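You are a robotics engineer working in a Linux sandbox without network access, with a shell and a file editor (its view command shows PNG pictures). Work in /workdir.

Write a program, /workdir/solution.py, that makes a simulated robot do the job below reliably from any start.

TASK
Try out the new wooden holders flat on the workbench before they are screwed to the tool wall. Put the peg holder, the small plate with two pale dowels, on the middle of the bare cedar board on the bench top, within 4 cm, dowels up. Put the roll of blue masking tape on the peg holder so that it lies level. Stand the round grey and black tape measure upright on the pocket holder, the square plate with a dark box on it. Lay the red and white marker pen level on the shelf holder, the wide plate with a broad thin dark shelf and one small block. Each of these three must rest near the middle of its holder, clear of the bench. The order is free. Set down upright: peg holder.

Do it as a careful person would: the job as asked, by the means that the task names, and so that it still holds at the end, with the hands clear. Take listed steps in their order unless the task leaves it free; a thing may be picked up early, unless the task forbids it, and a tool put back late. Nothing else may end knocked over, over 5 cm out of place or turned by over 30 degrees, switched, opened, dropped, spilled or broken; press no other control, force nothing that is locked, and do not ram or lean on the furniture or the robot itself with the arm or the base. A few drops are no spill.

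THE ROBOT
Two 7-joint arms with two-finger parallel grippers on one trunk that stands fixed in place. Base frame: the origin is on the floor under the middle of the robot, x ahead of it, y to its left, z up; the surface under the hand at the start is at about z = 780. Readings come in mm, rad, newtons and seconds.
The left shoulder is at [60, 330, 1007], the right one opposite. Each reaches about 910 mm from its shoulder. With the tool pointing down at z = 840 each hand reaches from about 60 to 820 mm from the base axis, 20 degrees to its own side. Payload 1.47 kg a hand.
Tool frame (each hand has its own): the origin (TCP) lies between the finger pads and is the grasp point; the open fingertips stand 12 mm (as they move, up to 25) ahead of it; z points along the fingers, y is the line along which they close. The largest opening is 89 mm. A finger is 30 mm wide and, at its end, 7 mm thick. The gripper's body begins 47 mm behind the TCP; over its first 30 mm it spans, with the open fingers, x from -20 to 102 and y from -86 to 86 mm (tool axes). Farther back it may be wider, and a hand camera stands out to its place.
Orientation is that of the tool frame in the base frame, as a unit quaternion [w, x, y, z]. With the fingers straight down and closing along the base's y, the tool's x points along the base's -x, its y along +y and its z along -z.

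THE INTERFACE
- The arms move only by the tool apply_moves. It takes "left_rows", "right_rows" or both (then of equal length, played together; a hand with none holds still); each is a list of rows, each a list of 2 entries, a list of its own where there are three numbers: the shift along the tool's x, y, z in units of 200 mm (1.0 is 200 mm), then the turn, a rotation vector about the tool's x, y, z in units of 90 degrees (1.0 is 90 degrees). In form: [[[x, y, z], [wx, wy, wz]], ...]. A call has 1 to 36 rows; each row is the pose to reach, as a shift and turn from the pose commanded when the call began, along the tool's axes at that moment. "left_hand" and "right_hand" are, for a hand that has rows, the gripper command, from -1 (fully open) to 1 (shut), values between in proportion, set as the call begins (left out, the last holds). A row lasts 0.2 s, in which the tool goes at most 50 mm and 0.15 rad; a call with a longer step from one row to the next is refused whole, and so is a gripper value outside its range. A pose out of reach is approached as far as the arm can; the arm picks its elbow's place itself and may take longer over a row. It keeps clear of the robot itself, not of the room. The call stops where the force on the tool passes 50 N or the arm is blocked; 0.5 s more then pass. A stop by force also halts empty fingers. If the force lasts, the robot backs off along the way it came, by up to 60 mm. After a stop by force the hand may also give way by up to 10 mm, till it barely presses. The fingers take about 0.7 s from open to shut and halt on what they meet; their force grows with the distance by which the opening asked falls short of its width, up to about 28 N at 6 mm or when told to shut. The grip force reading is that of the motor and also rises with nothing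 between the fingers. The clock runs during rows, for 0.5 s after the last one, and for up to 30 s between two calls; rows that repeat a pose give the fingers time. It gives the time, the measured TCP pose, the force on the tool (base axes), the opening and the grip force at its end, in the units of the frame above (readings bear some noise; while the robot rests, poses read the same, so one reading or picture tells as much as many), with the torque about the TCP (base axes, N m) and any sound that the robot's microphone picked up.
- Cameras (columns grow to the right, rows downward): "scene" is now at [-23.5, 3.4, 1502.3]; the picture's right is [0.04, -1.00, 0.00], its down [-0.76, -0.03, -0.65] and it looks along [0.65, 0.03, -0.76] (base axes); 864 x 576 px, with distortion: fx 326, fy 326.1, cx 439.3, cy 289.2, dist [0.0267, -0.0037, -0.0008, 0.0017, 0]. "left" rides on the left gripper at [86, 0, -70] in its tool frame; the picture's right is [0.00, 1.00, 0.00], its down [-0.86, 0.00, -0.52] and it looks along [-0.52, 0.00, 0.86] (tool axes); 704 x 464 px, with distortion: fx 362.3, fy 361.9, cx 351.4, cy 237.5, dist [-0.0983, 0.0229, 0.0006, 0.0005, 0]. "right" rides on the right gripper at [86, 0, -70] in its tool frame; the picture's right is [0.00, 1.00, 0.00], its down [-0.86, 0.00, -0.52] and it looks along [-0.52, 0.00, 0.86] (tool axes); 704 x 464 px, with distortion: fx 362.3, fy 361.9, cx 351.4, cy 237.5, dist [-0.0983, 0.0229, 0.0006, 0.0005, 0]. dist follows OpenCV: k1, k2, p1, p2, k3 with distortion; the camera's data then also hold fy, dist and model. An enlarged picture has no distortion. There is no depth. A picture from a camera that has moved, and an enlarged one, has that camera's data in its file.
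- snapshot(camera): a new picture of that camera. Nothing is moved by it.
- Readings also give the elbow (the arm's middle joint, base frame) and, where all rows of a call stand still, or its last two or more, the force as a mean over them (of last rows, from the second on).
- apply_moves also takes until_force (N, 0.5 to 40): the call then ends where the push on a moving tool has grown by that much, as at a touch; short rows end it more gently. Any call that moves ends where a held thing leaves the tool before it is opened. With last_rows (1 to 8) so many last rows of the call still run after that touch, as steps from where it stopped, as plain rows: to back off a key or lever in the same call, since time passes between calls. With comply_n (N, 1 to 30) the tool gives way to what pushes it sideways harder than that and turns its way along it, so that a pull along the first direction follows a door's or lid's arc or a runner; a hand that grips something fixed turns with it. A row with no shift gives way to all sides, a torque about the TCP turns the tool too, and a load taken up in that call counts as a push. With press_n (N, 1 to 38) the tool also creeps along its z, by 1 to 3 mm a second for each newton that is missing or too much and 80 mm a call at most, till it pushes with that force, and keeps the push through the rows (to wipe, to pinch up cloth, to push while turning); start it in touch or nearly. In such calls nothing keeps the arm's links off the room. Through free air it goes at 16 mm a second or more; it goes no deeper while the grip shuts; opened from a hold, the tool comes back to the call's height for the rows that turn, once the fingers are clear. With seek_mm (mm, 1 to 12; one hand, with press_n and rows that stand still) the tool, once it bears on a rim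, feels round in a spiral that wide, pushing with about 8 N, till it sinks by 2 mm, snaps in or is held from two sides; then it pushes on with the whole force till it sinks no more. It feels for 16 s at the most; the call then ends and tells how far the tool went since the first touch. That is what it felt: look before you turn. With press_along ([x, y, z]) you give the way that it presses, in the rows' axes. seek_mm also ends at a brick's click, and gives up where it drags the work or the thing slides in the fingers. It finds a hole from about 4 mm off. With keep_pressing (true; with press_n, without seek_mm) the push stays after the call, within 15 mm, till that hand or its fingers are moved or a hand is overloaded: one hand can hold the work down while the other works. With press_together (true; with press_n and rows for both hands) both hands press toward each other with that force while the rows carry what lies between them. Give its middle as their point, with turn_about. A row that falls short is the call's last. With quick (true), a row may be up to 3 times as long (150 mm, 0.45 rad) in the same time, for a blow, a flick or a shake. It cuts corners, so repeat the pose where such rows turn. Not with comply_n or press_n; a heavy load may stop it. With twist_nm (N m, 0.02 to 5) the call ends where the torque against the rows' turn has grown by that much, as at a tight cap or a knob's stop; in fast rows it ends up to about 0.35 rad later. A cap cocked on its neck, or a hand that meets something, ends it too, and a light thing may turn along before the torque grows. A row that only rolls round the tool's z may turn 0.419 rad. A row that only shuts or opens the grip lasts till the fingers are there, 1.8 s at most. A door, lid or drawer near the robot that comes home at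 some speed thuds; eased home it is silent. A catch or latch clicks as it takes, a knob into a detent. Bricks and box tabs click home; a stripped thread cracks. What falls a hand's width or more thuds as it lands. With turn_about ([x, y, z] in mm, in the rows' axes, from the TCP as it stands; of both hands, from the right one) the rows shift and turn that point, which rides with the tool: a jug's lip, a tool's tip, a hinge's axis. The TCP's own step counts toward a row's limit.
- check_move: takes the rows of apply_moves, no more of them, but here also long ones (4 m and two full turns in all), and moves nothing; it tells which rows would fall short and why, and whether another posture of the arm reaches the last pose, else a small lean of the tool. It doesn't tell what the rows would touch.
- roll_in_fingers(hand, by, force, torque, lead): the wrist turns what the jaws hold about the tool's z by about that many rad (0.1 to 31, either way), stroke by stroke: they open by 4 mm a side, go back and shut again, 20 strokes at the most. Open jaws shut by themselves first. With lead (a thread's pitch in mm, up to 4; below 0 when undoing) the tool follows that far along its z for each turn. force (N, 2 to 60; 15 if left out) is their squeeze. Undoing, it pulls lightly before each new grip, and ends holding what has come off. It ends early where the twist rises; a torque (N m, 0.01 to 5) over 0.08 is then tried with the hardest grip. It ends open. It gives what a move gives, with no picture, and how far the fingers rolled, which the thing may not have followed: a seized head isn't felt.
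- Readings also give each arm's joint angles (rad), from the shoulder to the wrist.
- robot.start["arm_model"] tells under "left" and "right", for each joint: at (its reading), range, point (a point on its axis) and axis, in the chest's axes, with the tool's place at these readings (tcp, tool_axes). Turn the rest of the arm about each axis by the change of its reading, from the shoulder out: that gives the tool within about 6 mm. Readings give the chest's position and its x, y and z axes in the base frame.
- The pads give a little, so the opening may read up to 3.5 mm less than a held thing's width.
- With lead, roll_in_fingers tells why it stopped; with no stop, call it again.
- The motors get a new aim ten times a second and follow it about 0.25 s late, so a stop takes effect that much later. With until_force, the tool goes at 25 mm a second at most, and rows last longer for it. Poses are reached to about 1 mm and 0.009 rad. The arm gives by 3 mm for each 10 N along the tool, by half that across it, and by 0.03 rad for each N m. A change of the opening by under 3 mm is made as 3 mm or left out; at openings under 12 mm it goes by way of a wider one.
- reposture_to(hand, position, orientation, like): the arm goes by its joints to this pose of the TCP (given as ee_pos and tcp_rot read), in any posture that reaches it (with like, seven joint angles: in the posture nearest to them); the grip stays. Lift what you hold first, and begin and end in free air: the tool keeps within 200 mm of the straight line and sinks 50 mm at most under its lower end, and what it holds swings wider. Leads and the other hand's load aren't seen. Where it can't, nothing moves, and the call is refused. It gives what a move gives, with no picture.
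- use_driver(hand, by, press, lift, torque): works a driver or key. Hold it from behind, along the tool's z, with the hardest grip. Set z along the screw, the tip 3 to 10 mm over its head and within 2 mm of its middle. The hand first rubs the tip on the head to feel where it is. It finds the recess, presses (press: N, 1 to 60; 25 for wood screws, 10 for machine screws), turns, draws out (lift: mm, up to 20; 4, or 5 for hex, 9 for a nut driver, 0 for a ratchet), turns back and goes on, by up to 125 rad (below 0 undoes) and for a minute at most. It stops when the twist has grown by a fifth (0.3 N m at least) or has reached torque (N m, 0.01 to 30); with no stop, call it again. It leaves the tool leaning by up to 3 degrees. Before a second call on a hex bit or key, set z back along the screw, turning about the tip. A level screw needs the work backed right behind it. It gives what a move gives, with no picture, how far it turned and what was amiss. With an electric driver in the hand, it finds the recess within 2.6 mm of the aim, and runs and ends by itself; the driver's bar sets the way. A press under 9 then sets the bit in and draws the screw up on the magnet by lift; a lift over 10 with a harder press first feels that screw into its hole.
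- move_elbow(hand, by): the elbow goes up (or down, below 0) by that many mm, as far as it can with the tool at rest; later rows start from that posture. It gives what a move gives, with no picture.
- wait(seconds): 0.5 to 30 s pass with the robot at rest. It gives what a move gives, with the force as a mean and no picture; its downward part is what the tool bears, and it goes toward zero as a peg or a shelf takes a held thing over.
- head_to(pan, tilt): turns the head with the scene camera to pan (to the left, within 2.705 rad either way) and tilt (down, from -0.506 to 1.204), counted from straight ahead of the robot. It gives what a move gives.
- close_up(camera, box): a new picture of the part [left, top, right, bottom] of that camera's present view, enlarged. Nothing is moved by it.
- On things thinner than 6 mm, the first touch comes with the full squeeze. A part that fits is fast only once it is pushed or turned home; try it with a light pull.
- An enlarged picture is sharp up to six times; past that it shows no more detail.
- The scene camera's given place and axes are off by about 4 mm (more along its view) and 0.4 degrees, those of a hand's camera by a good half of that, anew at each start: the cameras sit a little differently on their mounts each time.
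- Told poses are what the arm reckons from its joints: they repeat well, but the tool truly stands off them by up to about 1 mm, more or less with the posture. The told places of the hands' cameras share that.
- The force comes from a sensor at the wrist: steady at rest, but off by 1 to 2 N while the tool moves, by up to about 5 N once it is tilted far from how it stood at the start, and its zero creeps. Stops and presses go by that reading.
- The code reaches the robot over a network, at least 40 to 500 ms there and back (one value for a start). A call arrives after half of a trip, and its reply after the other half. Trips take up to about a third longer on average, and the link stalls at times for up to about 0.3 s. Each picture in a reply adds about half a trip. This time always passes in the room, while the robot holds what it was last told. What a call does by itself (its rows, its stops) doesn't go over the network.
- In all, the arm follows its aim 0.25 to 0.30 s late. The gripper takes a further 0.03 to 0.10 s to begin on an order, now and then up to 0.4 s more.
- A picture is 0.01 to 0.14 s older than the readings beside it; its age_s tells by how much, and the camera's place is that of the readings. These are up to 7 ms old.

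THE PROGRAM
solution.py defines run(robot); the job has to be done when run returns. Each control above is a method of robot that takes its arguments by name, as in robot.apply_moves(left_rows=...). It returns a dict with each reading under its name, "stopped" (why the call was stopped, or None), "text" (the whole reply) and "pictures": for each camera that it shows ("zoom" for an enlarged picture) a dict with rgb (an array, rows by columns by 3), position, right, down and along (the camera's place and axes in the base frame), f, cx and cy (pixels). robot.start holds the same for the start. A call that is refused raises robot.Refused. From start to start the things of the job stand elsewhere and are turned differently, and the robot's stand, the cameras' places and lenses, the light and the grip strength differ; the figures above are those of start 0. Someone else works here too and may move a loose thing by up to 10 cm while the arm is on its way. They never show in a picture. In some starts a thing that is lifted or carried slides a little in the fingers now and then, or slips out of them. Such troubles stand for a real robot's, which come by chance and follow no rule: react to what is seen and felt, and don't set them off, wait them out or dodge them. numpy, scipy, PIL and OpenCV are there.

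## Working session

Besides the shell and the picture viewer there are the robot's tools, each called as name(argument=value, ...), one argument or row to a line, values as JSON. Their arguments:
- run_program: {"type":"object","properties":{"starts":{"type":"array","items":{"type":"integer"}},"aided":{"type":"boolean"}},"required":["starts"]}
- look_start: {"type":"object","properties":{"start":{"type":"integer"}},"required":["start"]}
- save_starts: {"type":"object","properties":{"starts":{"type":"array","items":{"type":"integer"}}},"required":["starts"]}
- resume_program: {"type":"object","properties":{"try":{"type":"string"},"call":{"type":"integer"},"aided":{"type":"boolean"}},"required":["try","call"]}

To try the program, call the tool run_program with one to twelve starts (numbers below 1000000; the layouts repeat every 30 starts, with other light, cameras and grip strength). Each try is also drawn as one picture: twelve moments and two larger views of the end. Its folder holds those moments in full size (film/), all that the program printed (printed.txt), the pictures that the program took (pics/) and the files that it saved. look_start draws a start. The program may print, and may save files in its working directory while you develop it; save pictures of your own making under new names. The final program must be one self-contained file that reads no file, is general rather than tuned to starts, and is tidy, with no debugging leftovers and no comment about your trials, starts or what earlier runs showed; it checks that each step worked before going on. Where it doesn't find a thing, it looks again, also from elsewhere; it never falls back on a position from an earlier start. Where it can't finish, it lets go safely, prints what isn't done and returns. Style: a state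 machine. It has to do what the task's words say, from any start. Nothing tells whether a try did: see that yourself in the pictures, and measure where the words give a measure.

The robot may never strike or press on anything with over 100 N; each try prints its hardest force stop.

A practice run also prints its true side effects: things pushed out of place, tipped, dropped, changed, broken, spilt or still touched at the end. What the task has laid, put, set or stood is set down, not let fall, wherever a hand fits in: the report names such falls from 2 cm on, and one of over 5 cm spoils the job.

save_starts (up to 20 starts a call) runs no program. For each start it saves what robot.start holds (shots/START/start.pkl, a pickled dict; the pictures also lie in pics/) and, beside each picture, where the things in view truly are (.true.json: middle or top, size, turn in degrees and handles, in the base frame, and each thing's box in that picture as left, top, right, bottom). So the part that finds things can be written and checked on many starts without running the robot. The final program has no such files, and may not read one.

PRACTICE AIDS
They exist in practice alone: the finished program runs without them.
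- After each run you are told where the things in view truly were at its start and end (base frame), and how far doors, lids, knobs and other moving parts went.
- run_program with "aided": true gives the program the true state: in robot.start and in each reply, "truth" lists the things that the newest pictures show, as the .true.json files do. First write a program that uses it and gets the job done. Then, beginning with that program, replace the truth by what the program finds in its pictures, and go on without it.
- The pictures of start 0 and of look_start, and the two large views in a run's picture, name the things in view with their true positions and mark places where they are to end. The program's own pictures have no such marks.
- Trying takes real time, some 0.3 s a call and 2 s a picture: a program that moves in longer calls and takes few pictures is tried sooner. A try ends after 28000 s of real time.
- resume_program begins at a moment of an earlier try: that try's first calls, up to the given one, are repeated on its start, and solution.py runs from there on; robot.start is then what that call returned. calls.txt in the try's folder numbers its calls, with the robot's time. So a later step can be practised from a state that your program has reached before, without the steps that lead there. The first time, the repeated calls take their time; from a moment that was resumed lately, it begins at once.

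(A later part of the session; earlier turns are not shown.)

```bash
cd /workdir && cat src/50_view.py src/55_find.py
```

```text
# ---------------------------------------------------------------------------
# Pictures
# ---------------------------------------------------------------------------

# Brightness, warmth and redness from the logarithms of red, green and blue.
TONE_AXES = np.array([[1 / 3, 1 / 3, 1 / 3], [0.657, 0.257, -0.743], [0.807, -1.393, 0.607]], np.float32)
BENCH_TINT = np.array([0.22, 0.28])     # roughly: red over green and green over blue, as logarithms


class View:
    """One picture, without its distortion and in colours relative to the bench top's."""
    MARGIN = 24

    def __init__(self, picture, known, own=(), mount=np.eye(4)):
        """known: poses of the things found so far; own: corner points of convex bodies that ride with the camera;
        mount: the camera's true pose in the frame of its told one."""
        told = shift(*picture["position"])
        told[:3, :3] = Rotation.from_matrix([picture["right"], picture["down"], picture["along"]]).as_matrix().T
        self.camera = told @ mount
        self.eye, self.axes = self.camera[:3, 3], self.camera[:3, :3].T
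        self.focal = np.array([picture["f"], picture.get("fy", picture["f"])])
        middle = np.array([picture["cx"], picture["cy"]])
        rgb = np.asarray(picture["rgb"], np.float32)
        self.middle, self.size = middle + self.MARGIN, np.array(rgb.shape[1::-1]) + 2 * self.MARGIN
        lens, ideal = (np.vstack([np.c_[np.diag(self.focal), at], [0, 0, 1]]) for at in (middle, self.middle))
        columns, rows = cv2.initUndistortRectifyMap(
            lens, np.array(picture.get("dist", [0.0] * 5)), None, ideal, tuple(self.size.tolist()), cv2.CV_32FC1)
        self.open = (np.minimum(columns, rows) > 1) & (columns < rgb.shape[1] - 2) & (rows < rgb.shape[0] - 2)
        self.open &= ~self.covered(own, 5)
        self.open[[0, -1]] = self.open[:, [0, -1]] = False
        rgb = cv2.remap(rgb, columns, rows, cv2.INTER_LINEAR, borderMode=cv2.BORDER_REPLICATE)
        logs = np.log(cv2.GaussianBlur(rgb, (0, 0), 0.8) + 10)
        self.tones = logs @ TONE_AXES.T - self.bench_tone(logs, known)
        distances = [(((self.tones - np.float32(mean)) / np.float32(spread)) ** 2).sum(2)
                     for mean, spread in TONES.values()]
        self.likeness = np.dstack([1 / (1 + (each / 4.5) ** 3) for each in distances] + [np.zeros_like(distances[0])])
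        self.bare = self.shows("bench", 0.2) | self.shows("pale wood", 0.2)

    def shows(self, colour, least):
        return self.likeness[..., COLOURS.index(colour)] > least

    def project(self, points):
        local = (points - self.eye) @ self.axes.T
        return local[..., :2] / np.maximum(local[..., 2:], 5) * self.focal + self.middle

    def cast(self, pixels, z):
        """Where the pixels' sight lines come down to the height z."""
        rays = np.c_[(pixels - self.middle) / self.focal, np.ones(len(pixels))] @ self.axes
        return self.eye + rays * (z - self.eye[2]) / np.minimum(rays[:, 2:], -0.02)

    def read(self, image, pixels):
        """The image's values at the nearest pixels; beyond its frame, those of the border."""
        column, row = np.moveaxis(np.clip(np.rint(pixels), 0, self.size - 1).astype(int), -1, 0)
        return image[row, column]

    def covered(self, bodies, margin, filled=True):
        """Where the convex bodies, or their outlines alone, lie in the picture."""
        mask = np.zeros(self.size[::-1], np.uint8)
        for corners in bodies:
            hull = cv2.convexHull(np.rint(self.project(corners)).astype(np.int32))
            cv2.drawContours(mask, [hull], 0, 1, cv2.FILLED if filled else 1)
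        return cv2.dilate(mask, np.ones((2 * margin + 1,) * 2, np.uint8)) > 0

    def bench_tone(self, logs, known):
        pixels = np.mgrid[3:self.size[0]:6, 3:self.size[1]:6].reshape(2, -1).T
        x, y, _ = self.cast(pixels, BENCH).T
        things = self.covered(bodies_of(known), 4)
        logs = self.read(logs, pixels)
        bare = self.read(self.open & ~things, pixels) & (x > 240) & (x < 980) & (np.abs(y) < 700)
        woody = (np.abs(np.diff(logs) + BENCH_TINT) < 0.2).all(1) & (logs.mean(1) > 3.8)
        for chosen in (bare & woody, woody, bare | True):
            if chosen.sum() > 100:
                return np.median(logs[chosen] @ TONE_AXES.T, 0)

    def colour_scores(self, shape, pose, offsets):
        """For the pose shifted by each offset: how well the colours within and round its outline agree."""
        eye = carry(inverse(pose), self.eye)
        faces = shape.shown_faces(eye, 150)
        scores = np.zeros(len(offsets))
        for points, colours, weight, neutral in ((shape.faces[faces, 0], shape.face_colours[faces], 1.0, 0.35),
                                                 (*shape.outline(eye, 130, 7)[1:], -0.6, 0.2)):
            pixels = self.project(carry(pose, points) + offsets[:, None])
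            column, row = np.moveaxis(np.clip(np.rint(pixels), 0, self.size - 1).astype(int), -1, 0)
            votes = (self.likeness[row, column, colours] - neutral) * self.open[row, column]
            scores += weight * votes.sum(1) / max(len(points), 1)
        return scores

    def unhidden(self, points, others):
        shown = self.read(self.open, self.project(points))
        for name, pose in others.items():
            shape, back = SHAPES[name], inverse(pose)
            eye, local = carry(back, self.eye), carry(back, points)
            passing = np.linalg.norm(np.cross(unit(local - eye), shape.centre - eye), axis=1) < shape.radius
            if passing.any():
                shown[passing] &= ~shape.hides(eye, local[passing] + 3 * unit(eye - local[passing]))
        return shown

    def edge_lines(self, shape, pose, others, reach):
        """Lines across the shape's visible edges: their points, their directions in the picture, how much each
        step along them looks like such an edge, and the share of the edges that is in view."""
        chosen = shape.shown_edges(carry(inverse(pose), self.eye), 400)
        points = carry(pose, shape.edges[chosen, 0])
        along = self.project(points + shape.edges[chosen, 1] @ pose[:3, :3].T) - self.project(points)
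        shown = self.unhidden(points, others)
        points, along, colours = points[shown], unit(along[shown]), shape.edge_colours[chosen[shown]]
        across = along[:, ::-1] * [1, -1]
        if not len(points):
            return points, across, np.zeros((0, 2 * reach + 1)), 0.0
        pixels = self.project(points)[:, None] + np.arange(-reach - 4, reach + 5)[:, None] * across[:, None]
        tones = sum(cv2.remap(self.tones, np.float32(pixels + side * along[:, None]), None, cv2.INTER_LINEAR)
                    for side in (-2, 0, 2)) / 3
        step = np.linalg.norm((tones[:, 5:-3] - tones[:, 3:-5]) * [0.9, 1.7, 2.2], axis=2)
        peak = cv2.dilate(step, np.ones((1, 7)))
        like = np.take_along_axis(self.read(self.likeness, pixels), colours[:, None, None], 2)[..., 0]
        like = np.maximum.reduce([like[:, :-8], like[:, 2:-6], like[:, 6:-2], like[:, 8:]])
        strength = peak / (peak + 0.07) * (step / (peak + 1e-6)) ** 4 * (0.2 + 0.8 * like)
        return points, across, strength * self.read(self.open, pixels)[:, 4:-4], shown.mean()

    def fit(self, name, pose, others, freedom, axes=np.eye(3)):
        """Moves the pose till its edges lie on those in the picture. freedom: how far it may be expected to
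        shift along and turn about the axes."""
        shape = SHAPES[name]
        frame = shift(*carry(pose, shape.centre))
        frame[:3, :3] = axes
        own = inverse(frame) @ pose
        scale = self.focal[0] / np.linalg.norm(frame[:3, 3] - self.eye)
        change = np.zeros(6)

        def moved(by):
            return frame @ shift(*by[:3]) @ turn(*by[3:]) @ own

        for reach in (round(4 + 7 * scale), round(3 + 3 * scale), 4):
            pose = moved(change)
            points, across, strength, _ = self.edge_lines(shape, pose, others, reach)
            if len(points) < 12:
                break
            local, pixels = carry(inverse(pose), points), self.project(points)
            rates = np.array([((self.project(carry(moved(change + nudge), local)) - pixels) * across).sum(1) / 0.2
                              for nudge in 0.2 * np.eye(6)]).T
            change += settle_edges(strength, rates, change, np.maximum(freedom, 1e-3))
        return self.judge(name, moved(change), others)

    def judge(self, name, pose, others):
        shape = SHAPES[name]
        _, _, strength, in_view = self.edge_lines(shape, pose, others, 3)
        faces = shape.shown_faces(carry(inverse(pose), self.eye), 300)
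        points = carry(pose, shape.faces[faces, 0])
        shown = self.unhidden(points, others)
        if len(strength) < 12 or shown.sum() < 12:
            return Sighting(pose)
        colours = shape.face_colours[faces][shown]
        like = self.read(self.likeness, self.project(points[shown]))[np.arange(len(colours)), colours]
        shares = np.bincount(colours, like)[colours] / np.bincount(colours)[colours]
        return Sighting(pose, np.exp(np.log(shares + 0.02).mean()), strength[:, 2:5].max(1).mean(), in_view)

    def standing_out(self, name, pose, others, lookalikes):
        """Share of the thing's visible outline that borders on bench or a known thing and is no lookalike's."""
        on, outside, _ = SHAPES[name].outline(carry(inverse(pose), self.eye), 200, 8)
        on, outside = carry(pose, on), carry(pose, outside)
        borrowed = self.read(self.covered(bodies_of(lookalikes), 3, False), self.project(on))
        framed = self.read(self.bare | self.covered(bodies_of(others), 2), self.project(outside))
        shown = self.unhidden(on, others)
        return (shown & framed & ~borrowed).sum() / max(shown.sum(), 1)


def bodies_of(poses):
    return [body for name, pose in poses.items() for body in SHAPES[name].bodies(pose)]


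def settle_edges(strength, rates, so_far, freedom):
    """The change of pose that brings the lines' middles onto strong edges, looking ever more narrowly."""
    reach = strength.shape[1] // 2
    places = np.arange(-reach, reach + 1)
    change = np.zeros(6)
    for width in np.repeat(np.geomspace(reach / 2, 1.2, 5), 3):
        pull = strength ** 2 * np.exp(-0.5 * ((places - (rates @ change)[:, None]) / width) ** 2)
        mass = pull.sum(1) + 1e-6
        weights = mass / (mass + 0.3) * (40 / len(mass)) / width ** 2
        change = np.linalg.solve(rates.T * weights @ rates + np.diag(freedom ** -2),
                                 rates.T @ (weights * (pull @ places) / mass) - so_far / freedom ** 2)
    return change


@dataclass
class Sighting:
    pose: np.ndarray
    colour: float = 0.0     # share of the thing's visible faces that has its colours
    edges: float = 0.0      # how well the picture's edges bear out its outline
    in_view: float = 0.0    # share of its outline that nothing hides
    trust: float = 1.0      # less for a thing that turns up far off and doesn't stand out there

    @property
    def score(self):
        return self.trust * self.colour * self.edges * min(1.0, self.in_view / 0.5) ** 0.5


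def hand_camera_mount(view, tool):
    """How a hand's camera sits on its mount, from where the pads of the wide open fingers show in its picture."""
    one = [np.linspace(*ends, 14) for ends in PAD_OUTLINE]
    lines = carry(tool, one + [each[::-1] * [1, -1, 1] for each in one])
    ends = view.project(lines[:, [0, -1]])
    outward = np.repeat(unit(ends[:, 1] - ends[:, 0])[:, ::-1] * [1, -1], 14, 0)
    brightness, offset = np.exp(view.tones[..., 0]), np.zeros(3)
    for step, count, width in ((1.0, 8, 2.5), (0.25, 5, 1.5)):
        offsets = offset + step * np.array(list(itertools.product(range(-count, count + 1), repeat=3)))
        pixels = view.project(lines.reshape(-1, 3) + offsets[:, None])
        inner, outer = (cv2.remap(brightness, np.float32(pixels + side * width * outward), None, cv2.INTER_LINEAR)
                        for side in (-1, 1))
        contrast = (np.clip(outer - inner, 0, 1) / (outer + 0.2)).mean(1)
        offset = offsets[contrast.argmax()]
    return shift(*(view.axes @ -offset)) if contrast.max() > 0.15 else np.eye(4)


def scene_camera_mount(view, seen, true):
    """How the scene camera sits on its mount, from points as it placed them and as the hands' cameras did."""
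    def mount(change):
        return shift(*(5 * change[:3])) @ turn(*(0.4 * change[3:]))

    def misfit(change):
        moved = carry(view.camera @ inverse(view.camera @ mount(change)), true)
        return np.r_[(view.project(moved) - view.project(seen)).ravel(), change]

    return mount(least_squares(misfit, np.zeros(6), loss="soft_l1").x)


# ---------------------------------------------------------------------------
# Finding things in pictures
# ---------------------------------------------------------------------------

# The order of the search, and the colour that gives each thing away.
MAIN_COLOUR = {"cedar board": "cedar", "pocket holder": "dark wood", "shelf holder": "dark wood",
               "peg holder": "plate", "masking tape": "blue", "tape measure": "black", "marker pen": "red"}
FALLEN_ATTITUDES = {"tape measure": [turn(x=90), turn(y=90), turn(y=135), turn(y=180)],
                    "peg holder": [turn(x=way) for way in (-108, -90, 90, 118)],
                    "masking tape": [turn(x=90)]}
SUPPORTS = BENCH + np.array([0, PLATE, 2 * PLATE, BOX_TOP])
ON_A_SURFACE = np.array([15, 15, 0, 0, 0, 8.0])
ANYHOW = np.array([10, 10, 8, 10, 10, 8.0])
IN_THE_FINGERS = {"marker pen": np.array([2, 1, 2, 0.5, 3, 1.5]), "tape measure": np.array([2, 1, 3, 0.5, 2, 1.0]),
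                  "peg holder": np.array([3, 1, 4, 1.5, 3, 3.0]), "masking tape": np.array([4, 3, 5, 4, 5, 4.0])}


def grid(reach, step):
    marks = np.arange(-reach, reach + step / 2, step)
    return np.array([(x, y, 0.0) for x in marks for y in marks])


def turned_about(pose, point, rotation):
    return shift(*point) @ rotation @ shift(*-point) @ pose


def standing(name, attitude, x, y, floor):
    """The pose in which the thing, turned to this attitude, stands with its middle over (x, y)."""
    shape = SHAPES[name]
    middle = carry(attitude, shape.centre)
    return shift(x - middle[0], y - middle[1], floor - carry(attitude, shape.points)[:, 2].min()) @ attitude


def likeliest(view, name, poses, offsets, count):
    """Of all the poses shifted by all the offsets, a few unlike ones whose colours agree best with the picture."""
    ranked = []
    for pose in poses:
        scores = view.colour_scores(SHAPES[name], pose, offsets)
        ranked.append((scores.max(), shift(*offsets[scores.argmax()]) @ pose))
    chosen = []
    for _, pose in sorted(ranked, key=lambda each: -each[0]):
        if len(chosen) < count and all(distance(pose, other) > 20 or angle_between(pose, other) > 25
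                                       for other in chosen):
            chosen.append(pose)
    return chosen


def colour_seeds(view, name, others):
    """Places on the bench round which the thing's main colour shows, and not on another thing of that colour."""
    alike = bodies_of({other: pose for other, pose in others.items() if MAIN_COLOUR[other] == MAIN_COLOUR[name]})
    rows, columns = np.nonzero(view.shows(MAIN_COLOUR[name], 0.6) & view.open & ~view.covered(alike, 3))
    places = view.cast(np.c_[columns, rows], BENCH + 25)
    areas = (np.linalg.norm(places - view.eye, axis=1) / view.focal[0]) ** 2
    density, xs, ys = np.histogram2d(*places[:, :2].T, (np.arange(220, 1000, 10), np.arange(-750, 750, 10)),
                                     weights=areas)
    density = cv2.GaussianBlur(density, (0, 0), 2)
    seeds = []
    while len(seeds) < 24 and density.max() > 5:
        i, j = np.unravel_index(density.argmax(), density.shape)
        seeds.append((xs[i] + 5, ys[j] + 5))
        density[max(0, i - 7):i + 8, max(0, j - 7):j + 8] = 0
    return seeds


def on_supports(view, name, pose, others):
    """The pose, moved along the sight line to each height at which something would bear the thing."""
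    if name not in HOLDER_OF:
        return [pose]
    shape = SHAPES[name]
    heights = HeightMap(Bench(others).obstacles(name), 0)
    ray = carry(pose, shape.centre) - view.eye
    foot = carry(pose, shape.points)[:, 2].min()
    poses = []
    for support in SUPPORTS:
        moved = shift(*(ray * (support - foot) / min(ray[2], -1))) @ pose
        points = carry(moved, shape.points)
        under = heights.at(points[points[:, 2] < support + 6])
        if np.mean(np.abs(under - support) < 3) > 0.15:
            poses.append(moved)
    return poses or [pose]


def fit_resting(view, name, pose, others, reach=9):
    """The best fit within reach of the pose, with the thing staying at its height and slope."""
    middle = carry(pose, SHAPES[name].centre)
    turns = [turned_about(pose, middle, turn(z=by)) for by in ((0,) if name == "masking tape" else (0, -4, 4))]
    pose, = likeliest(view, name, turns, grid(reach, 3), 1)
    return view.fit(name, pose, others, ON_A_SURFACE)


def best_of(sightings):
    return max(sightings, key=lambda each: each.score, default=Sighting(np.eye(4)))


def rather(usual, other):
    """The usual sighting, unless the other is clearly the better."""
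    return other if other.score > 1.15 * usual.score + 0.02 else usual


def find_near(view, name, pose, others, fallen=False):
    """Looks for the thing about where it is thought to be; a fallen thing may also lie aslant."""
    best = rather(view.fit(name, pose, others, ON_A_SURFACE), fit_resting(view, name, pose, others, 21))
    if fallen:
        middle = carry(best.pose, SHAPES[name].centre)
        tilts = [turned_about(best.pose, middle, turn(*by)) for by in grid(14, 14)]
        aslant = best_of(view.fit(name, pose, others, ANYHOW) for pose in tilts)
        if angle_between(aslant.pose, best.pose) > 4:
            return rather(best, aslant)
    return best


def find_anywhere(view, name, others, fallen=False):
    attitudes = [np.eye(4)] + (FALLEN_ATTITUDES.get(name, []) if fallen else [])
    rough = []
    for (x, y), attitude in itertools.product(colour_seeds(view, name, others), attitudes):
        poses = [standing(name, turn(z=way) @ attitude, x, y, BENCH) for way in range(0, 360, 15)]
        rough += likeliest(view, name, poses, grid(64, 8), 2)

    def weighed(sighting):
        """Wood and black are common colours here, so such a thing has to stand out to be believed."""
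        if name not in ("peg holder", "tape measure"):
            return sighting
        wooden = {other: pose for other, pose in others.items() if name == "peg holder" and other not in HOLDER_OF}
        share = view.standing_out(name, sighting.pose, others, wooden)
        return replace(sighting, trust=min(1.0, share / 0.7) ** 2 * min(1.0, sighting.in_view / 0.75))

    fits = (fit_resting(view, name, pose, others) for each in rough for pose in on_supports(view, name, each, others))
    best = best_of(weighed(each) for each in fits if each.score > 0.05)
    if not best.score:
        return best
    poses = [best.pose, best.pose @ turn(z=180)] if name == "peg holder" else [best.pose]
    return best_of(weighed(find_near(view, name, pose, others, fallen)) for pose in poses)


def find_in_hand(view, name, tool, held):
    """Looks for the thing that the fingers hold: it may have slid down and swung between the pads."""
    pads, across = carry(tool, [0, 0, 15]), tool[:3, 1]
    down = unit(np.cross(across, np.cross(across, [0, 0, 1])))
    swings = [turned_about(tool @ held, pads, turn(*(across * by))) for by in range(-24, 25, 3)]
    slides = np.array([by * down + aside * np.cross(across, down) for by in range(-10, 37, 2) for aside in (-3, 0, 3)])
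    slid = [view.fit(name, pose, {}, IN_THE_FINGERS[name], tool[:3, :3])
            for pose in likeliest(view, name, swings, slides, 2)]
    return rather(view.fit(name, tool @ held, {}, IN_THE_FINGERS[name], tool[:3, :3]), best_of(slid))


def find_clutter(view, poses):
    """Points in whatever else stands on the bench: columns that show no bare bench over their whole height.
    Grey and black things are tools that lie flat."""
    other = view.open & ~view.bare & ~view.covered(bodies_of(poses), 6)
    other = cv2.morphologyEx(np.uint8(other), cv2.MORPH_OPEN, np.ones((5, 5))) > 0
    tools = view.shows("grey", 0.2) | view.shows("black", 0.2)
    front = min(pose[0, 3] for pose in poses.values())
    points = np.mgrid[front + 60:1000:8, -700:700:8, BENCH + 5:BENCH + 96:10].reshape(3, -1, 10).transpose(1, 2, 0)
    pixels = view.project(points)
    filled = view.read(other, pixels) & ((points[..., 2] < BENCH + 36) | ~view.read(tools, pixels))
    return points[np.logical_and.accumulate(filled, axis=1) & filled[:, 1:2]]
```

```bash
cd /workdir && cat src/60_robot.py src/70_eyes.py src/80_job.py
```

```text
# ---------------------------------------------------------------------------
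# The robot's controls
# ---------------------------------------------------------------------------

class Body:
    """Moves the arms in poses of the base frame and keeps the newest readings."""
    ROWS_A_CALL = 26

    def __init__(self, robot):
        self.robot = robot
        self.readings = dict(robot.start)
        chest = np.array(robot.start["chest position"])
        self.arms = {hand: Arm(robot.start["arm_model"][hand], chest) for hand in HANDS}

    def call(self, control, **arguments):
        reply = getattr(self.robot, control)(**arguments)
        self.readings.update(reply)
        return reply

    def tool(self, hand):
        w, x, y, z = self.readings[hand + "_tcp_rot"]
        pose = shift(*self.readings[hand + "_ee_pos"])
        pose[:3, :3] = Rotation.from_quat([x, y, z, w]).as_matrix()
        return pose

    def posture(self, hand):
        return np.array(self.readings[hand + "_joint angles"])

    def gap(self, hand):
        return self.readings[hand + "_finger_gap"]

    def rows(self, hand, poses):
        relative = inverse(self.tool(hand)) @ poses
        turns = rotation_vector(relative[:, :3, :3]) / (np.pi / 2)
        return [[(pose[:3, 3] / 200).tolist(), vector.tolist()] for pose, vector in zip(relative, turns)]

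    def follow(self, hand, poses, mm=25.0, force=None):
        """Goes through the poses at mm a row, till a touch of that force if given. Tells whether it got there."""
        steps = evenly([self.tool(hand), *poses], mm, 6.0)
        guard = {} if force is None else {"until_force": force}
        for first in range(0, len(steps), self.ROWS_A_CALL):
            chunk = steps[first:first + self.ROWS_A_CALL]
            if self.call("apply_moves", **{hand + "_rows": self.rows(hand, chunk)}, **guard)["stopped"]:
                return False
            if distance(self.tool(hand), chunk[-1]) > 10 or angle_between(self.tool(hand), chunk[-1]) > 3:
                return False
        return True

    def glide(self, hand, goal, mm=25.0, force=None):
        return self.follow(hand, [goal], mm, force)

    def set_gap(self, hand, gap):
        still = [[[0, 0, 0], [0, 0, 0]]] * 3
        self.call("apply_moves", **{hand + "_rows": still, hand + "_hand": 1 - 2 * gap / 89})

    def rise(self, hand):
        tool = self.tool(hand)
        if gripper_lowest(tool, 89) < TRANSIT - 10:
            self.glide(hand, transit_pose(self.arms[hand], tool), 40)

    def reposture(self, hand, posture):
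        """Takes the empty hand, high over the bench, to this posture. Tells whether it got there."""
        self.rise(hand)
        pose = self.arms[hand].forward(posture[None])[0][0]
        x, y, z, w = Rotation.from_matrix(pose[:3, :3]).as_quat().tolist()
        try:
            self.call("reposture_to", hand=hand, position=pose[:3, 3].tolist(), orientation=[w, x, y, z],
                      like=posture.tolist())
        except self.robot.Refused:
            return False
        return distance(self.tool(hand), pose) < 15

    def park(self, *hands):
        """Takes the hands out of the scene camera's view."""
        for hand in hands:
            if np.abs(self.posture(hand) - Arm.PARKED[0]).max() > 0.2:
                self.reposture(hand, Arm.PARKED[0])


# ---------------------------------------------------------------------------
# Looking at the bench
# ---------------------------------------------------------------------------

class Sight(enum.Enum):
    SEEN = enum.auto()
    HIDDEN = enum.auto()    # its place doesn't show
    GONE = enum.auto()      # its place shows, and it is neither there nor elsewhere in the picture


class Eyes:
    """Takes pictures and keeps the bench's poses up to date with them."""
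    SURE, GOOD, FAR_OFF, DOUBTFUL, FAINT = 0.55, 0.45, 0.42, 0.35, 0.28    # scores of sightings

    def __init__(self, body, bench):
        self.body, self.bench = body, bench
        self.handled = set()
        self.mounts, self.first_views = {"scene": np.eye(4)}, []
        for hand in HANDS:
            picture = body.readings["pictures"][hand]
            self.mounts[hand] = hand_camera_mount(View(picture, {}), body.tool(hand))
            self.first_views.append(self.hand_view(hand, picture))
        self.scene_picture = body.readings["pictures"]["scene"]

    def hand_view(self, hand, picture):
        fingers = finger_bodies(self.body.tool(hand), self.body.gap(hand))
        return View(picture, self.bench.poses, fingers, self.mounts[hand])

    def look(self, hand):
        return self.hand_view(hand, self.body.call("snapshot", camera=hand)["pictures"][hand])

    def overview(self):
        """An enlarged picture of the whole bench top."""
        f, cx, cy = (self.scene_picture[key] for key in ("f", "cx", "cy"))
        rows, columns = np.shape(self.scene_picture["rgb"])[:2]
        half = min(0.72 * f, cx, columns - cx, 1.5 * cy, 1.5 * (rows - cy))
        box = [int(cx - half), int(cy - half / 1.5), int(cx + half), int(cy + half / 1.5)]
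        return self.body.call("close_up", camera="scene", box=box)["pictures"]["zoom"]

    def scene_view(self, picture):
        return View(picture, self.bench.poses, mount=self.mounts["scene"])

    def survey(self):
        """Looks for all things with the scene camera, and returns those that are missing."""
        picture = self.overview()
        if self.first_views:
            self.align_scene_camera(self.scene_view(picture))
        view = self.scene_view(picture)
        missing = [name for name in MAIN_COLOUR if self.locate(view, name) is Sight.GONE]
        if not missing and not self.handled:
            self.bench.clutter = find_clutter(view, self.bench.poses)
        return missing

    def align_scene_camera(self, view):
        """Makes the scene camera agree with what the hands' cameras saw at the start."""
        seen, true = [], []
        for name in MAIN_COLOUR:
            self.locate(view, name, upright=True)
        for hand_view, (name, pose) in itertools.product(self.first_views, self.bench.poses.items()):
            sighting = find_near(hand_view, name, pose, self.bench.others(name))
            if sighting.score > self.GOOD and sighting.in_view > 0.6:
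                seen.append(carry(pose, SHAPES[name].centre))
                true.append(carry(sighting.pose, SHAPES[name].centre))
        if seen:
            self.mounts["scene"] = scene_camera_mount(view, np.array(seen), np.array(true))
        self.first_views = []

    def locate(self, view, name, upright=False):
        """Looks for the thing where it was, then all over the picture, then also as it would lie after a fall."""
        others, was = self.bench.others(name), self.bench.poses.get(name)
        near = Sighting(np.eye(4)) if was is None else find_near(view, name, was, others, name in self.handled)
        best = near
        if name in self.handled and was is None:
            searches = [(True, 1.0)]
        else:
            searches = [(False, self.SURE)] + [(True, self.DOUBTFUL)] * (name in HOLDER_OF and not upright)
        for fallen, enough in searches:
            if best.score < enough:
                far = find_anywhere(view, name, others, fallen)
                best = rather(best, far) if far.score > self.FAR_OFF else best
        if best.score > self.FAINT and (best is not near or near.in_view > 0.4):
            self.bench.update(name, best.pose)
            return Sight.SEEN
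        return Sight.HIDDEN if was is not None and view.judge(name, was, others).in_view < 0.5 else Sight.GONE

    def has_moved(self, view, name):
        """Whether a holder, which hand and load largely hide, is plainly no longer where it was."""
        was, others = self.bench.poses[name], self.bench.others(name)
        here = view.fit(name, was, others, np.array([1.5, 1.5, 0, 0, 0, 1]))
        if here.score > self.SURE:
            return False
        there = best_of([find_near(view, name, was, others), find_anywhere(view, name, others)])
        if there.score > max(self.FAR_OFF, 1.3 * here.score) and distance(there.pose, was) > 5:
            self.bench.update(name, there.pose)
            return True
        return here.in_view > 0.5 and here.score < 0.1

    def refresh(self, view, without):
        """Sharpens the poses of the other things that show well."""
        for name in self.bench.others(without):
            sighting = view.fit(name, self.bench.poses[name], self.bench.others(name), ON_A_SURFACE)
            if sighting.score > self.GOOD and sighting.in_view > 0.6:
                self.bench.update(name, sighting.pose)

    def load(self, view, hand, name, held):
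        """The pose in the tool frame of the thing that the hand holds. The thing is then masked in the view."""
        tool = self.body.tool(hand)
        sighting = find_in_hand(view, name, tool, held)
        pose = self.bench.poses[name] = sighting.pose if sighting.score > self.FAINT else tool @ held
        view.open &= ~view.covered(SHAPES[name].bodies(pose), 5)
        return inverse(tool) @ pose


# ---------------------------------------------------------------------------
# The state machine
# ---------------------------------------------------------------------------

class State(enum.Enum):
    SURVEY = "survey"
    LOOK_AGAIN = "look_again"
    CHOOSE = "choose"
    APPROACH = "approach"
    AIM = "aim"
    BACK_OFF = "back_off"
    GRIP = "grip"
    CARRY = "carry_over"
    SEEK_HOLDER = "seek_holder"
    LOWER = "lower"
    TOUCH_DOWN = "touch_down"
    LIFT_AGAIN = "lift_again"
    PUT_BACK = "put_back"
    RELEASE = "release"
    LOST = "lost"
    FINISH = "finish"
    DONE = None


class Job:
    """Each state is a method that does one step, checks it, and returns the next state."""
    MOST_TRIES = 9          # approaches to one thing
    MOST_LOOKS = 9          # while one thing is carried
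    AWKWARD = 6.5           # the cost from which a thing is first fetched to a handier place
    TOUCH, BUMP = 3.5, 6.0  # newtons
    VIEWPOINTS = [(hand, shift(x, side * y, z) @ turn(z=180) @ FINGERS_DOWN)
                  for hand, side in zip(HANDS, (1, -1)) for x, z in ((400, 1080), (640, 1020)) for y in (120, 360)]

    def __init__(self, robot):
        self.body, self.bench = Body(robot), Bench()
        self.eyes = Eyes(self.body, self.bench)
        self.tries = dict.fromkeys(HOLDER_OF, 0)
        self.fetched = set()    # things that were last set down in a handier place
        self.bad_picks = []
        self.missing = []
        self.name = self.plan = self.spots = self.held = None
        self.standoffs, self.trail, self.looks = [], [], 0

    def run(self):
        self.body.call("head_to", pan=0.0, tilt=0.9)
        state = State.SURVEY
        while state is not State.DONE:
            state = getattr(self, state.value)()

    @property
    def hand(self):
        return self.plan.hand

    @property
    def tool(self):
        return self.body.tool(self.hand)

    def planner(self, clutter=True):
        return Planner(self.body.arms, self.bench if clutter else Bench(self.bench.poses), self.name)

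    def holds(self):
        return self.body.gap(self.hand) > self.plan.grasp.width - 7

    def look_at_load(self):
        view = self.eyes.look(self.hand)
        self.held = self.eyes.load(view, self.hand, self.name, self.held)
        self.looks += 1
        return view

    def survey(self):
        self.body.park(*HANDS)
        self.missing = self.eyes.survey()
        return State.LOOK_AGAIN if self.missing else State.CHOOSE

    def look_again(self):
        """Looks for the missing things with the hands' cameras, from above one part of the bench after another."""
        likely = self.bench.poses.get(self.missing[0], self.trail[-1] if self.trail else shift(500))
        for hand, pose in sorted(self.VIEWPOINTS, key=lambda each: sideways(each[1] @ shift(-120), likely)):
            self.body.park(*(other for other in HANDS if other != hand))
            if self.body.reposture(hand, self.body.arms[hand].natural(pose[None])[0]):
                view = self.eyes.look(hand)
                self.missing = [name for name in self.missing if self.eyes.locate(view, name) is not Sight.SEEN]
            if not self.missing:
                break
        for name in self.missing:
            self.bench.poses.pop(name, None)
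        return State.CHOOSE

    def choose(self):
        """Takes up the first thing that isn't on its holder yet and can be moved."""
        for name, holder in HOLDER_OF.items():
            if self.bench.seated(name) or name not in self.bench.poses or holder not in self.bench.poses:
                continue
            roll = self.bench.on_holder("masking tape")
            in_the_way = name == "peg holder" and roll[2, 3] > PLATE + 6 and np.linalg.norm(roll[:3, 3]) < 100
            self.name = "masking tape" if in_the_way else name
            if self.tries[self.name] < self.MOST_TRIES and any(
                    self.make_plan(self.planner(clutter), in_the_way) for clutter in (True, False)):
                self.tries[self.name] += 1
                return State.APPROACH
        return State.FINISH

    def make_plan(self, planner, aside):
        """Plans the way to the holder, or else to a free spot. Tells whether there is one."""
        self.plan, self.spots = None if aside else planner.transfer(None, self.bad_picks), None
        awkward = self.name == "marker pen" and self.name not in self.fetched
        if self.plan is None or awkward and self.plan.cost > self.AWKWARD:
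            spots = planner.free_spots()
            fetch = planner.transfer(spots, self.bad_picks)
            if fetch:
                self.plan, self.spots = fetch, spots
        return self.plan is not None

    def approach(self):
        self.body.park(*(other for other in HANDS if other != self.hand))
        if not self.body.reposture(self.hand, self.plan.posture):
            self.bad_picks.append(self.plan.pick)
            return State.SURVEY
        self.body.set_gap(self.hand, self.plan.grasp.opening)
        self.standoffs = [HOVER, 40, 0]
        return State.AIM

    def aim(self):
        """Comes one stage nearer to the thing, and looks whether it still lies as planned."""
        back = self.standoffs.pop(0)
        if not self.body.glide(self.hand, self.plan.pick @ shift(z=-back), *((25,) if back == HOVER else (5, self.BUMP))):
            self.bad_picks.append(self.plan.pick)
            self.missing = [self.name]
            return State.BACK_OFF
        view = self.eyes.look(self.hand)
        self.missing = [self.name] if self.eyes.locate(view, self.name) is Sight.GONE else []
        self.eyes.refresh(view, self.name)
        thing = self.bench.poses[self.name]
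        pick = thing @ self.plan.grasp.tool
        most = 15 if back == HOVER else 8
        if self.missing or distance(pick, self.plan.pick) > most or angle_between(pick, self.plan.pick) > most:
            return State.BACK_OFF
        if back == HOVER and np.isinf(self.planner(False).pose_cost(self.hand, pick, self.plan.grasp.opening, thing)):
            return State.BACK_OFF
        self.plan.pick = pick
        return State.AIM if self.standoffs else State.GRIP

    def back_off(self):
        """Draws the open hand back the way it came, to plan anew."""
        self.body.glide(self.hand, hover(self.plan.pick), 12)
        return State.SURVEY if self.missing else State.CHOOSE

    def grip(self):
        """Shuts the fingers and lifts the thing clear."""
        self.eyes.handled.add(self.name)
        self.fetched.discard(self.name)
        self.body.set_gap(self.hand, 0)
        if abs(self.body.gap(self.hand) - self.plan.grasp.width) > 7:
            self.body.set_gap(self.hand, self.plan.grasp.opening)
            self.bad_picks.append(self.plan.pick)
            self.missing = [self.name]
            return State.BACK_OFF
        self.held, self.looks = self.plan.grasp.held(), 0
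        self.trail = [self.tool, raised(self.tool, self.plan.way[0][2, 3])]
        lifted = self.body.glide(self.hand, self.trail[-1], 12)
        if not self.holds():
            return State.LOST
        return State.CARRY if lifted else State.PUT_BACK

    def carry_over(self):
        """Looks at load and holder and goes above the place for them as they are now, till nothing has changed."""
        view = self.look_at_load()
        arrived = sideways(self.tool, self.plan.place) < 15 and angle_between(self.tool, self.plan.place) < 10
        if arrived and not self.spots and self.eyes.locate(view, HOLDER_OF[self.name], True) is Sight.GONE:
            return State.SEEK_HOLDER
        plan = self.plan_onward()
        if plan is None or self.looks > self.MOST_LOOKS:
            return State.PUT_BACK
        settled = arrived and sideways(plan.place, self.tool) < 15 and angle_between(plan.place, self.tool) < 20
        self.plan = plan
        there = self.body.follow(self.hand, plan.way)
        if not self.holds():
            return State.LOST
        self.trail += list(plan.way)
        if not there:
            return State.LIFT_AGAIN
        return State.LOWER if settled else State.CARRY

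    def plan_onward(self):
        """A way on for the load as it hangs; else for the load unswung, as it will settle when it touches down."""
        nominal = self.plan.grasp.held()
        unswung = shift(*(self.held[:3, 3] - nominal[:3, 3])) @ nominal
        for held, clutter in itertools.product((self.held, unswung), (True, False)):
            plan = self.planner(clutter).onward(
                self.hand, self.tool, self.body.posture(self.hand), self.plan.grasp, held, self.spots)
            if plan:
                return plan
        return None

    def seek_holder(self):
        """The holder isn't where it was: looks from higher up, and with the scene camera."""
        holder = HOLDER_OF[self.name]
        self.trail.append(transit_pose(self.body.arms[self.hand], shift(z=130) @ self.tool))
        self.body.glide(self.hand, self.trail[-1])
        if not self.holds():
            return State.LOST
        seen = (self.eyes.locate(self.look_at_load(), holder, True) is Sight.SEEN
                or self.eyes.locate(self.eyes.scene_view(self.eyes.overview()), holder, True) is Sight.SEEN)
        return State.CARRY if seen else State.PUT_BACK

    def lower(self):
        """Comes down to just above the place, and looks whether load and holder have stayed as they were."""
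        free = self.body.glide(self.hand, shift(z=18) @ self.plan.place, 5, self.BUMP)
        if not self.holds():
            return State.LOST
        view = self.look_at_load()
        if not self.spots and self.eyes.has_moved(view, HOLDER_OF[self.name]):
            return State.LIFT_AGAIN
        miss = self.plan.goal[:3, 3] - (self.plan.place @ self.held)[:3, 3]
        if np.hypot(*miss[:2]) > 10 or not free and miss[2] < 8:
            return State.LIFT_AGAIN
        self.plan.place = shift(*miss) @ self.plan.place
        return State.TOUCH_DOWN

    def touch_down(self):
        """Lowers the load till it bears, and checks that it does so at the height of its seat."""
        if self.name == "masking tape" and not self.spots:
            inward = unit((self.bench.poses["peg holder"] - self.plan.goal)[:3, 3] * [1, 1, 0])
            slide = shift(*(inward * (RING_ENTRY - RING_REST)))
            self.body.follow(self.hand, [shift(z=5) @ self.plan.place, slide @ shift(z=5) @ self.plan.place], 3, self.BUMP)
            self.plan.place, self.plan.goal = slide @ self.plan.place, slide @ self.plan.goal
        bears = self.holds() and not self.body.glide(self.hand, shift(z=-13) @ self.plan.place, 1.2, self.TOUCH)
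        if not self.holds():
            return State.LOST
        felt = self.tool[2, 3] - self.plan.place[2, 3]
        self.look_at_load()
        seen = (self.tool @ self.held - self.plan.goal)[2, 3]
        return State.RELEASE if bears and min(abs(felt), abs(seen)) < 10 else State.LIFT_AGAIN

    def lift_again(self):
        self.body.glide(self.hand, raised(self.tool, max(self.tool[2, 3] + 20, self.plan.way[-1][2, 3])), 12)
        return State.CARRY if self.holds() else State.LOST

    def put_back(self):
        """Carries the load back the way it came and sets it down where it was taken."""
        self.bad_picks.append(self.trail[0])
        self.body.follow(self.hand, self.trail[:0:-1])
        if self.holds():
            self.body.glide(self.hand, shift(z=-8) @ self.trail[0], 2, self.TOUCH)
        if not self.holds():
            return State.LOST
        self.plan.goal = self.trail[0] @ self.plan.grasp.held()
        return State.RELEASE

    def release(self):
        """Opens the fingers, draws back and looks how the thing lies."""
        self.body.set_gap(self.hand, self.plan.grasp.width + 9)
        self.bench.poses[self.name] = self.plan.goal
        if self.spots:
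            self.fetched.add(self.name)
        away = hover(self.tool)
        self.body.glide(self.hand, self.tool @ shift(z=-40), 10)
        self.body.glide(self.hand, away)
        view = self.eyes.look(self.hand)
        self.eyes.refresh(view, self.name)
        self.eyes.locate(view, self.name)
        return State.SURVEY

    def lost(self):
        """The thing has left the fingers: it is looked for anew, in whatever way it may lie."""
        self.trail.append(self.tool)
        del self.bench.poses[self.name]
        return State.SURVEY

    def finish(self):
        self.body.park(*HANDS)
        for name, holder in HOLDER_OF.items():
            if not self.bench.seated(name):
                lacking = [each for each in (name, holder) if each not in self.bench.poses]
                why = f"the {lacking[0]} was not found" if lacking else "no way was found to put it there"
                print(f"Not done: the {name} is not on the {holder}; {why}.")
        return State.DONE


def run(robot):
    Job(robot).run()
```

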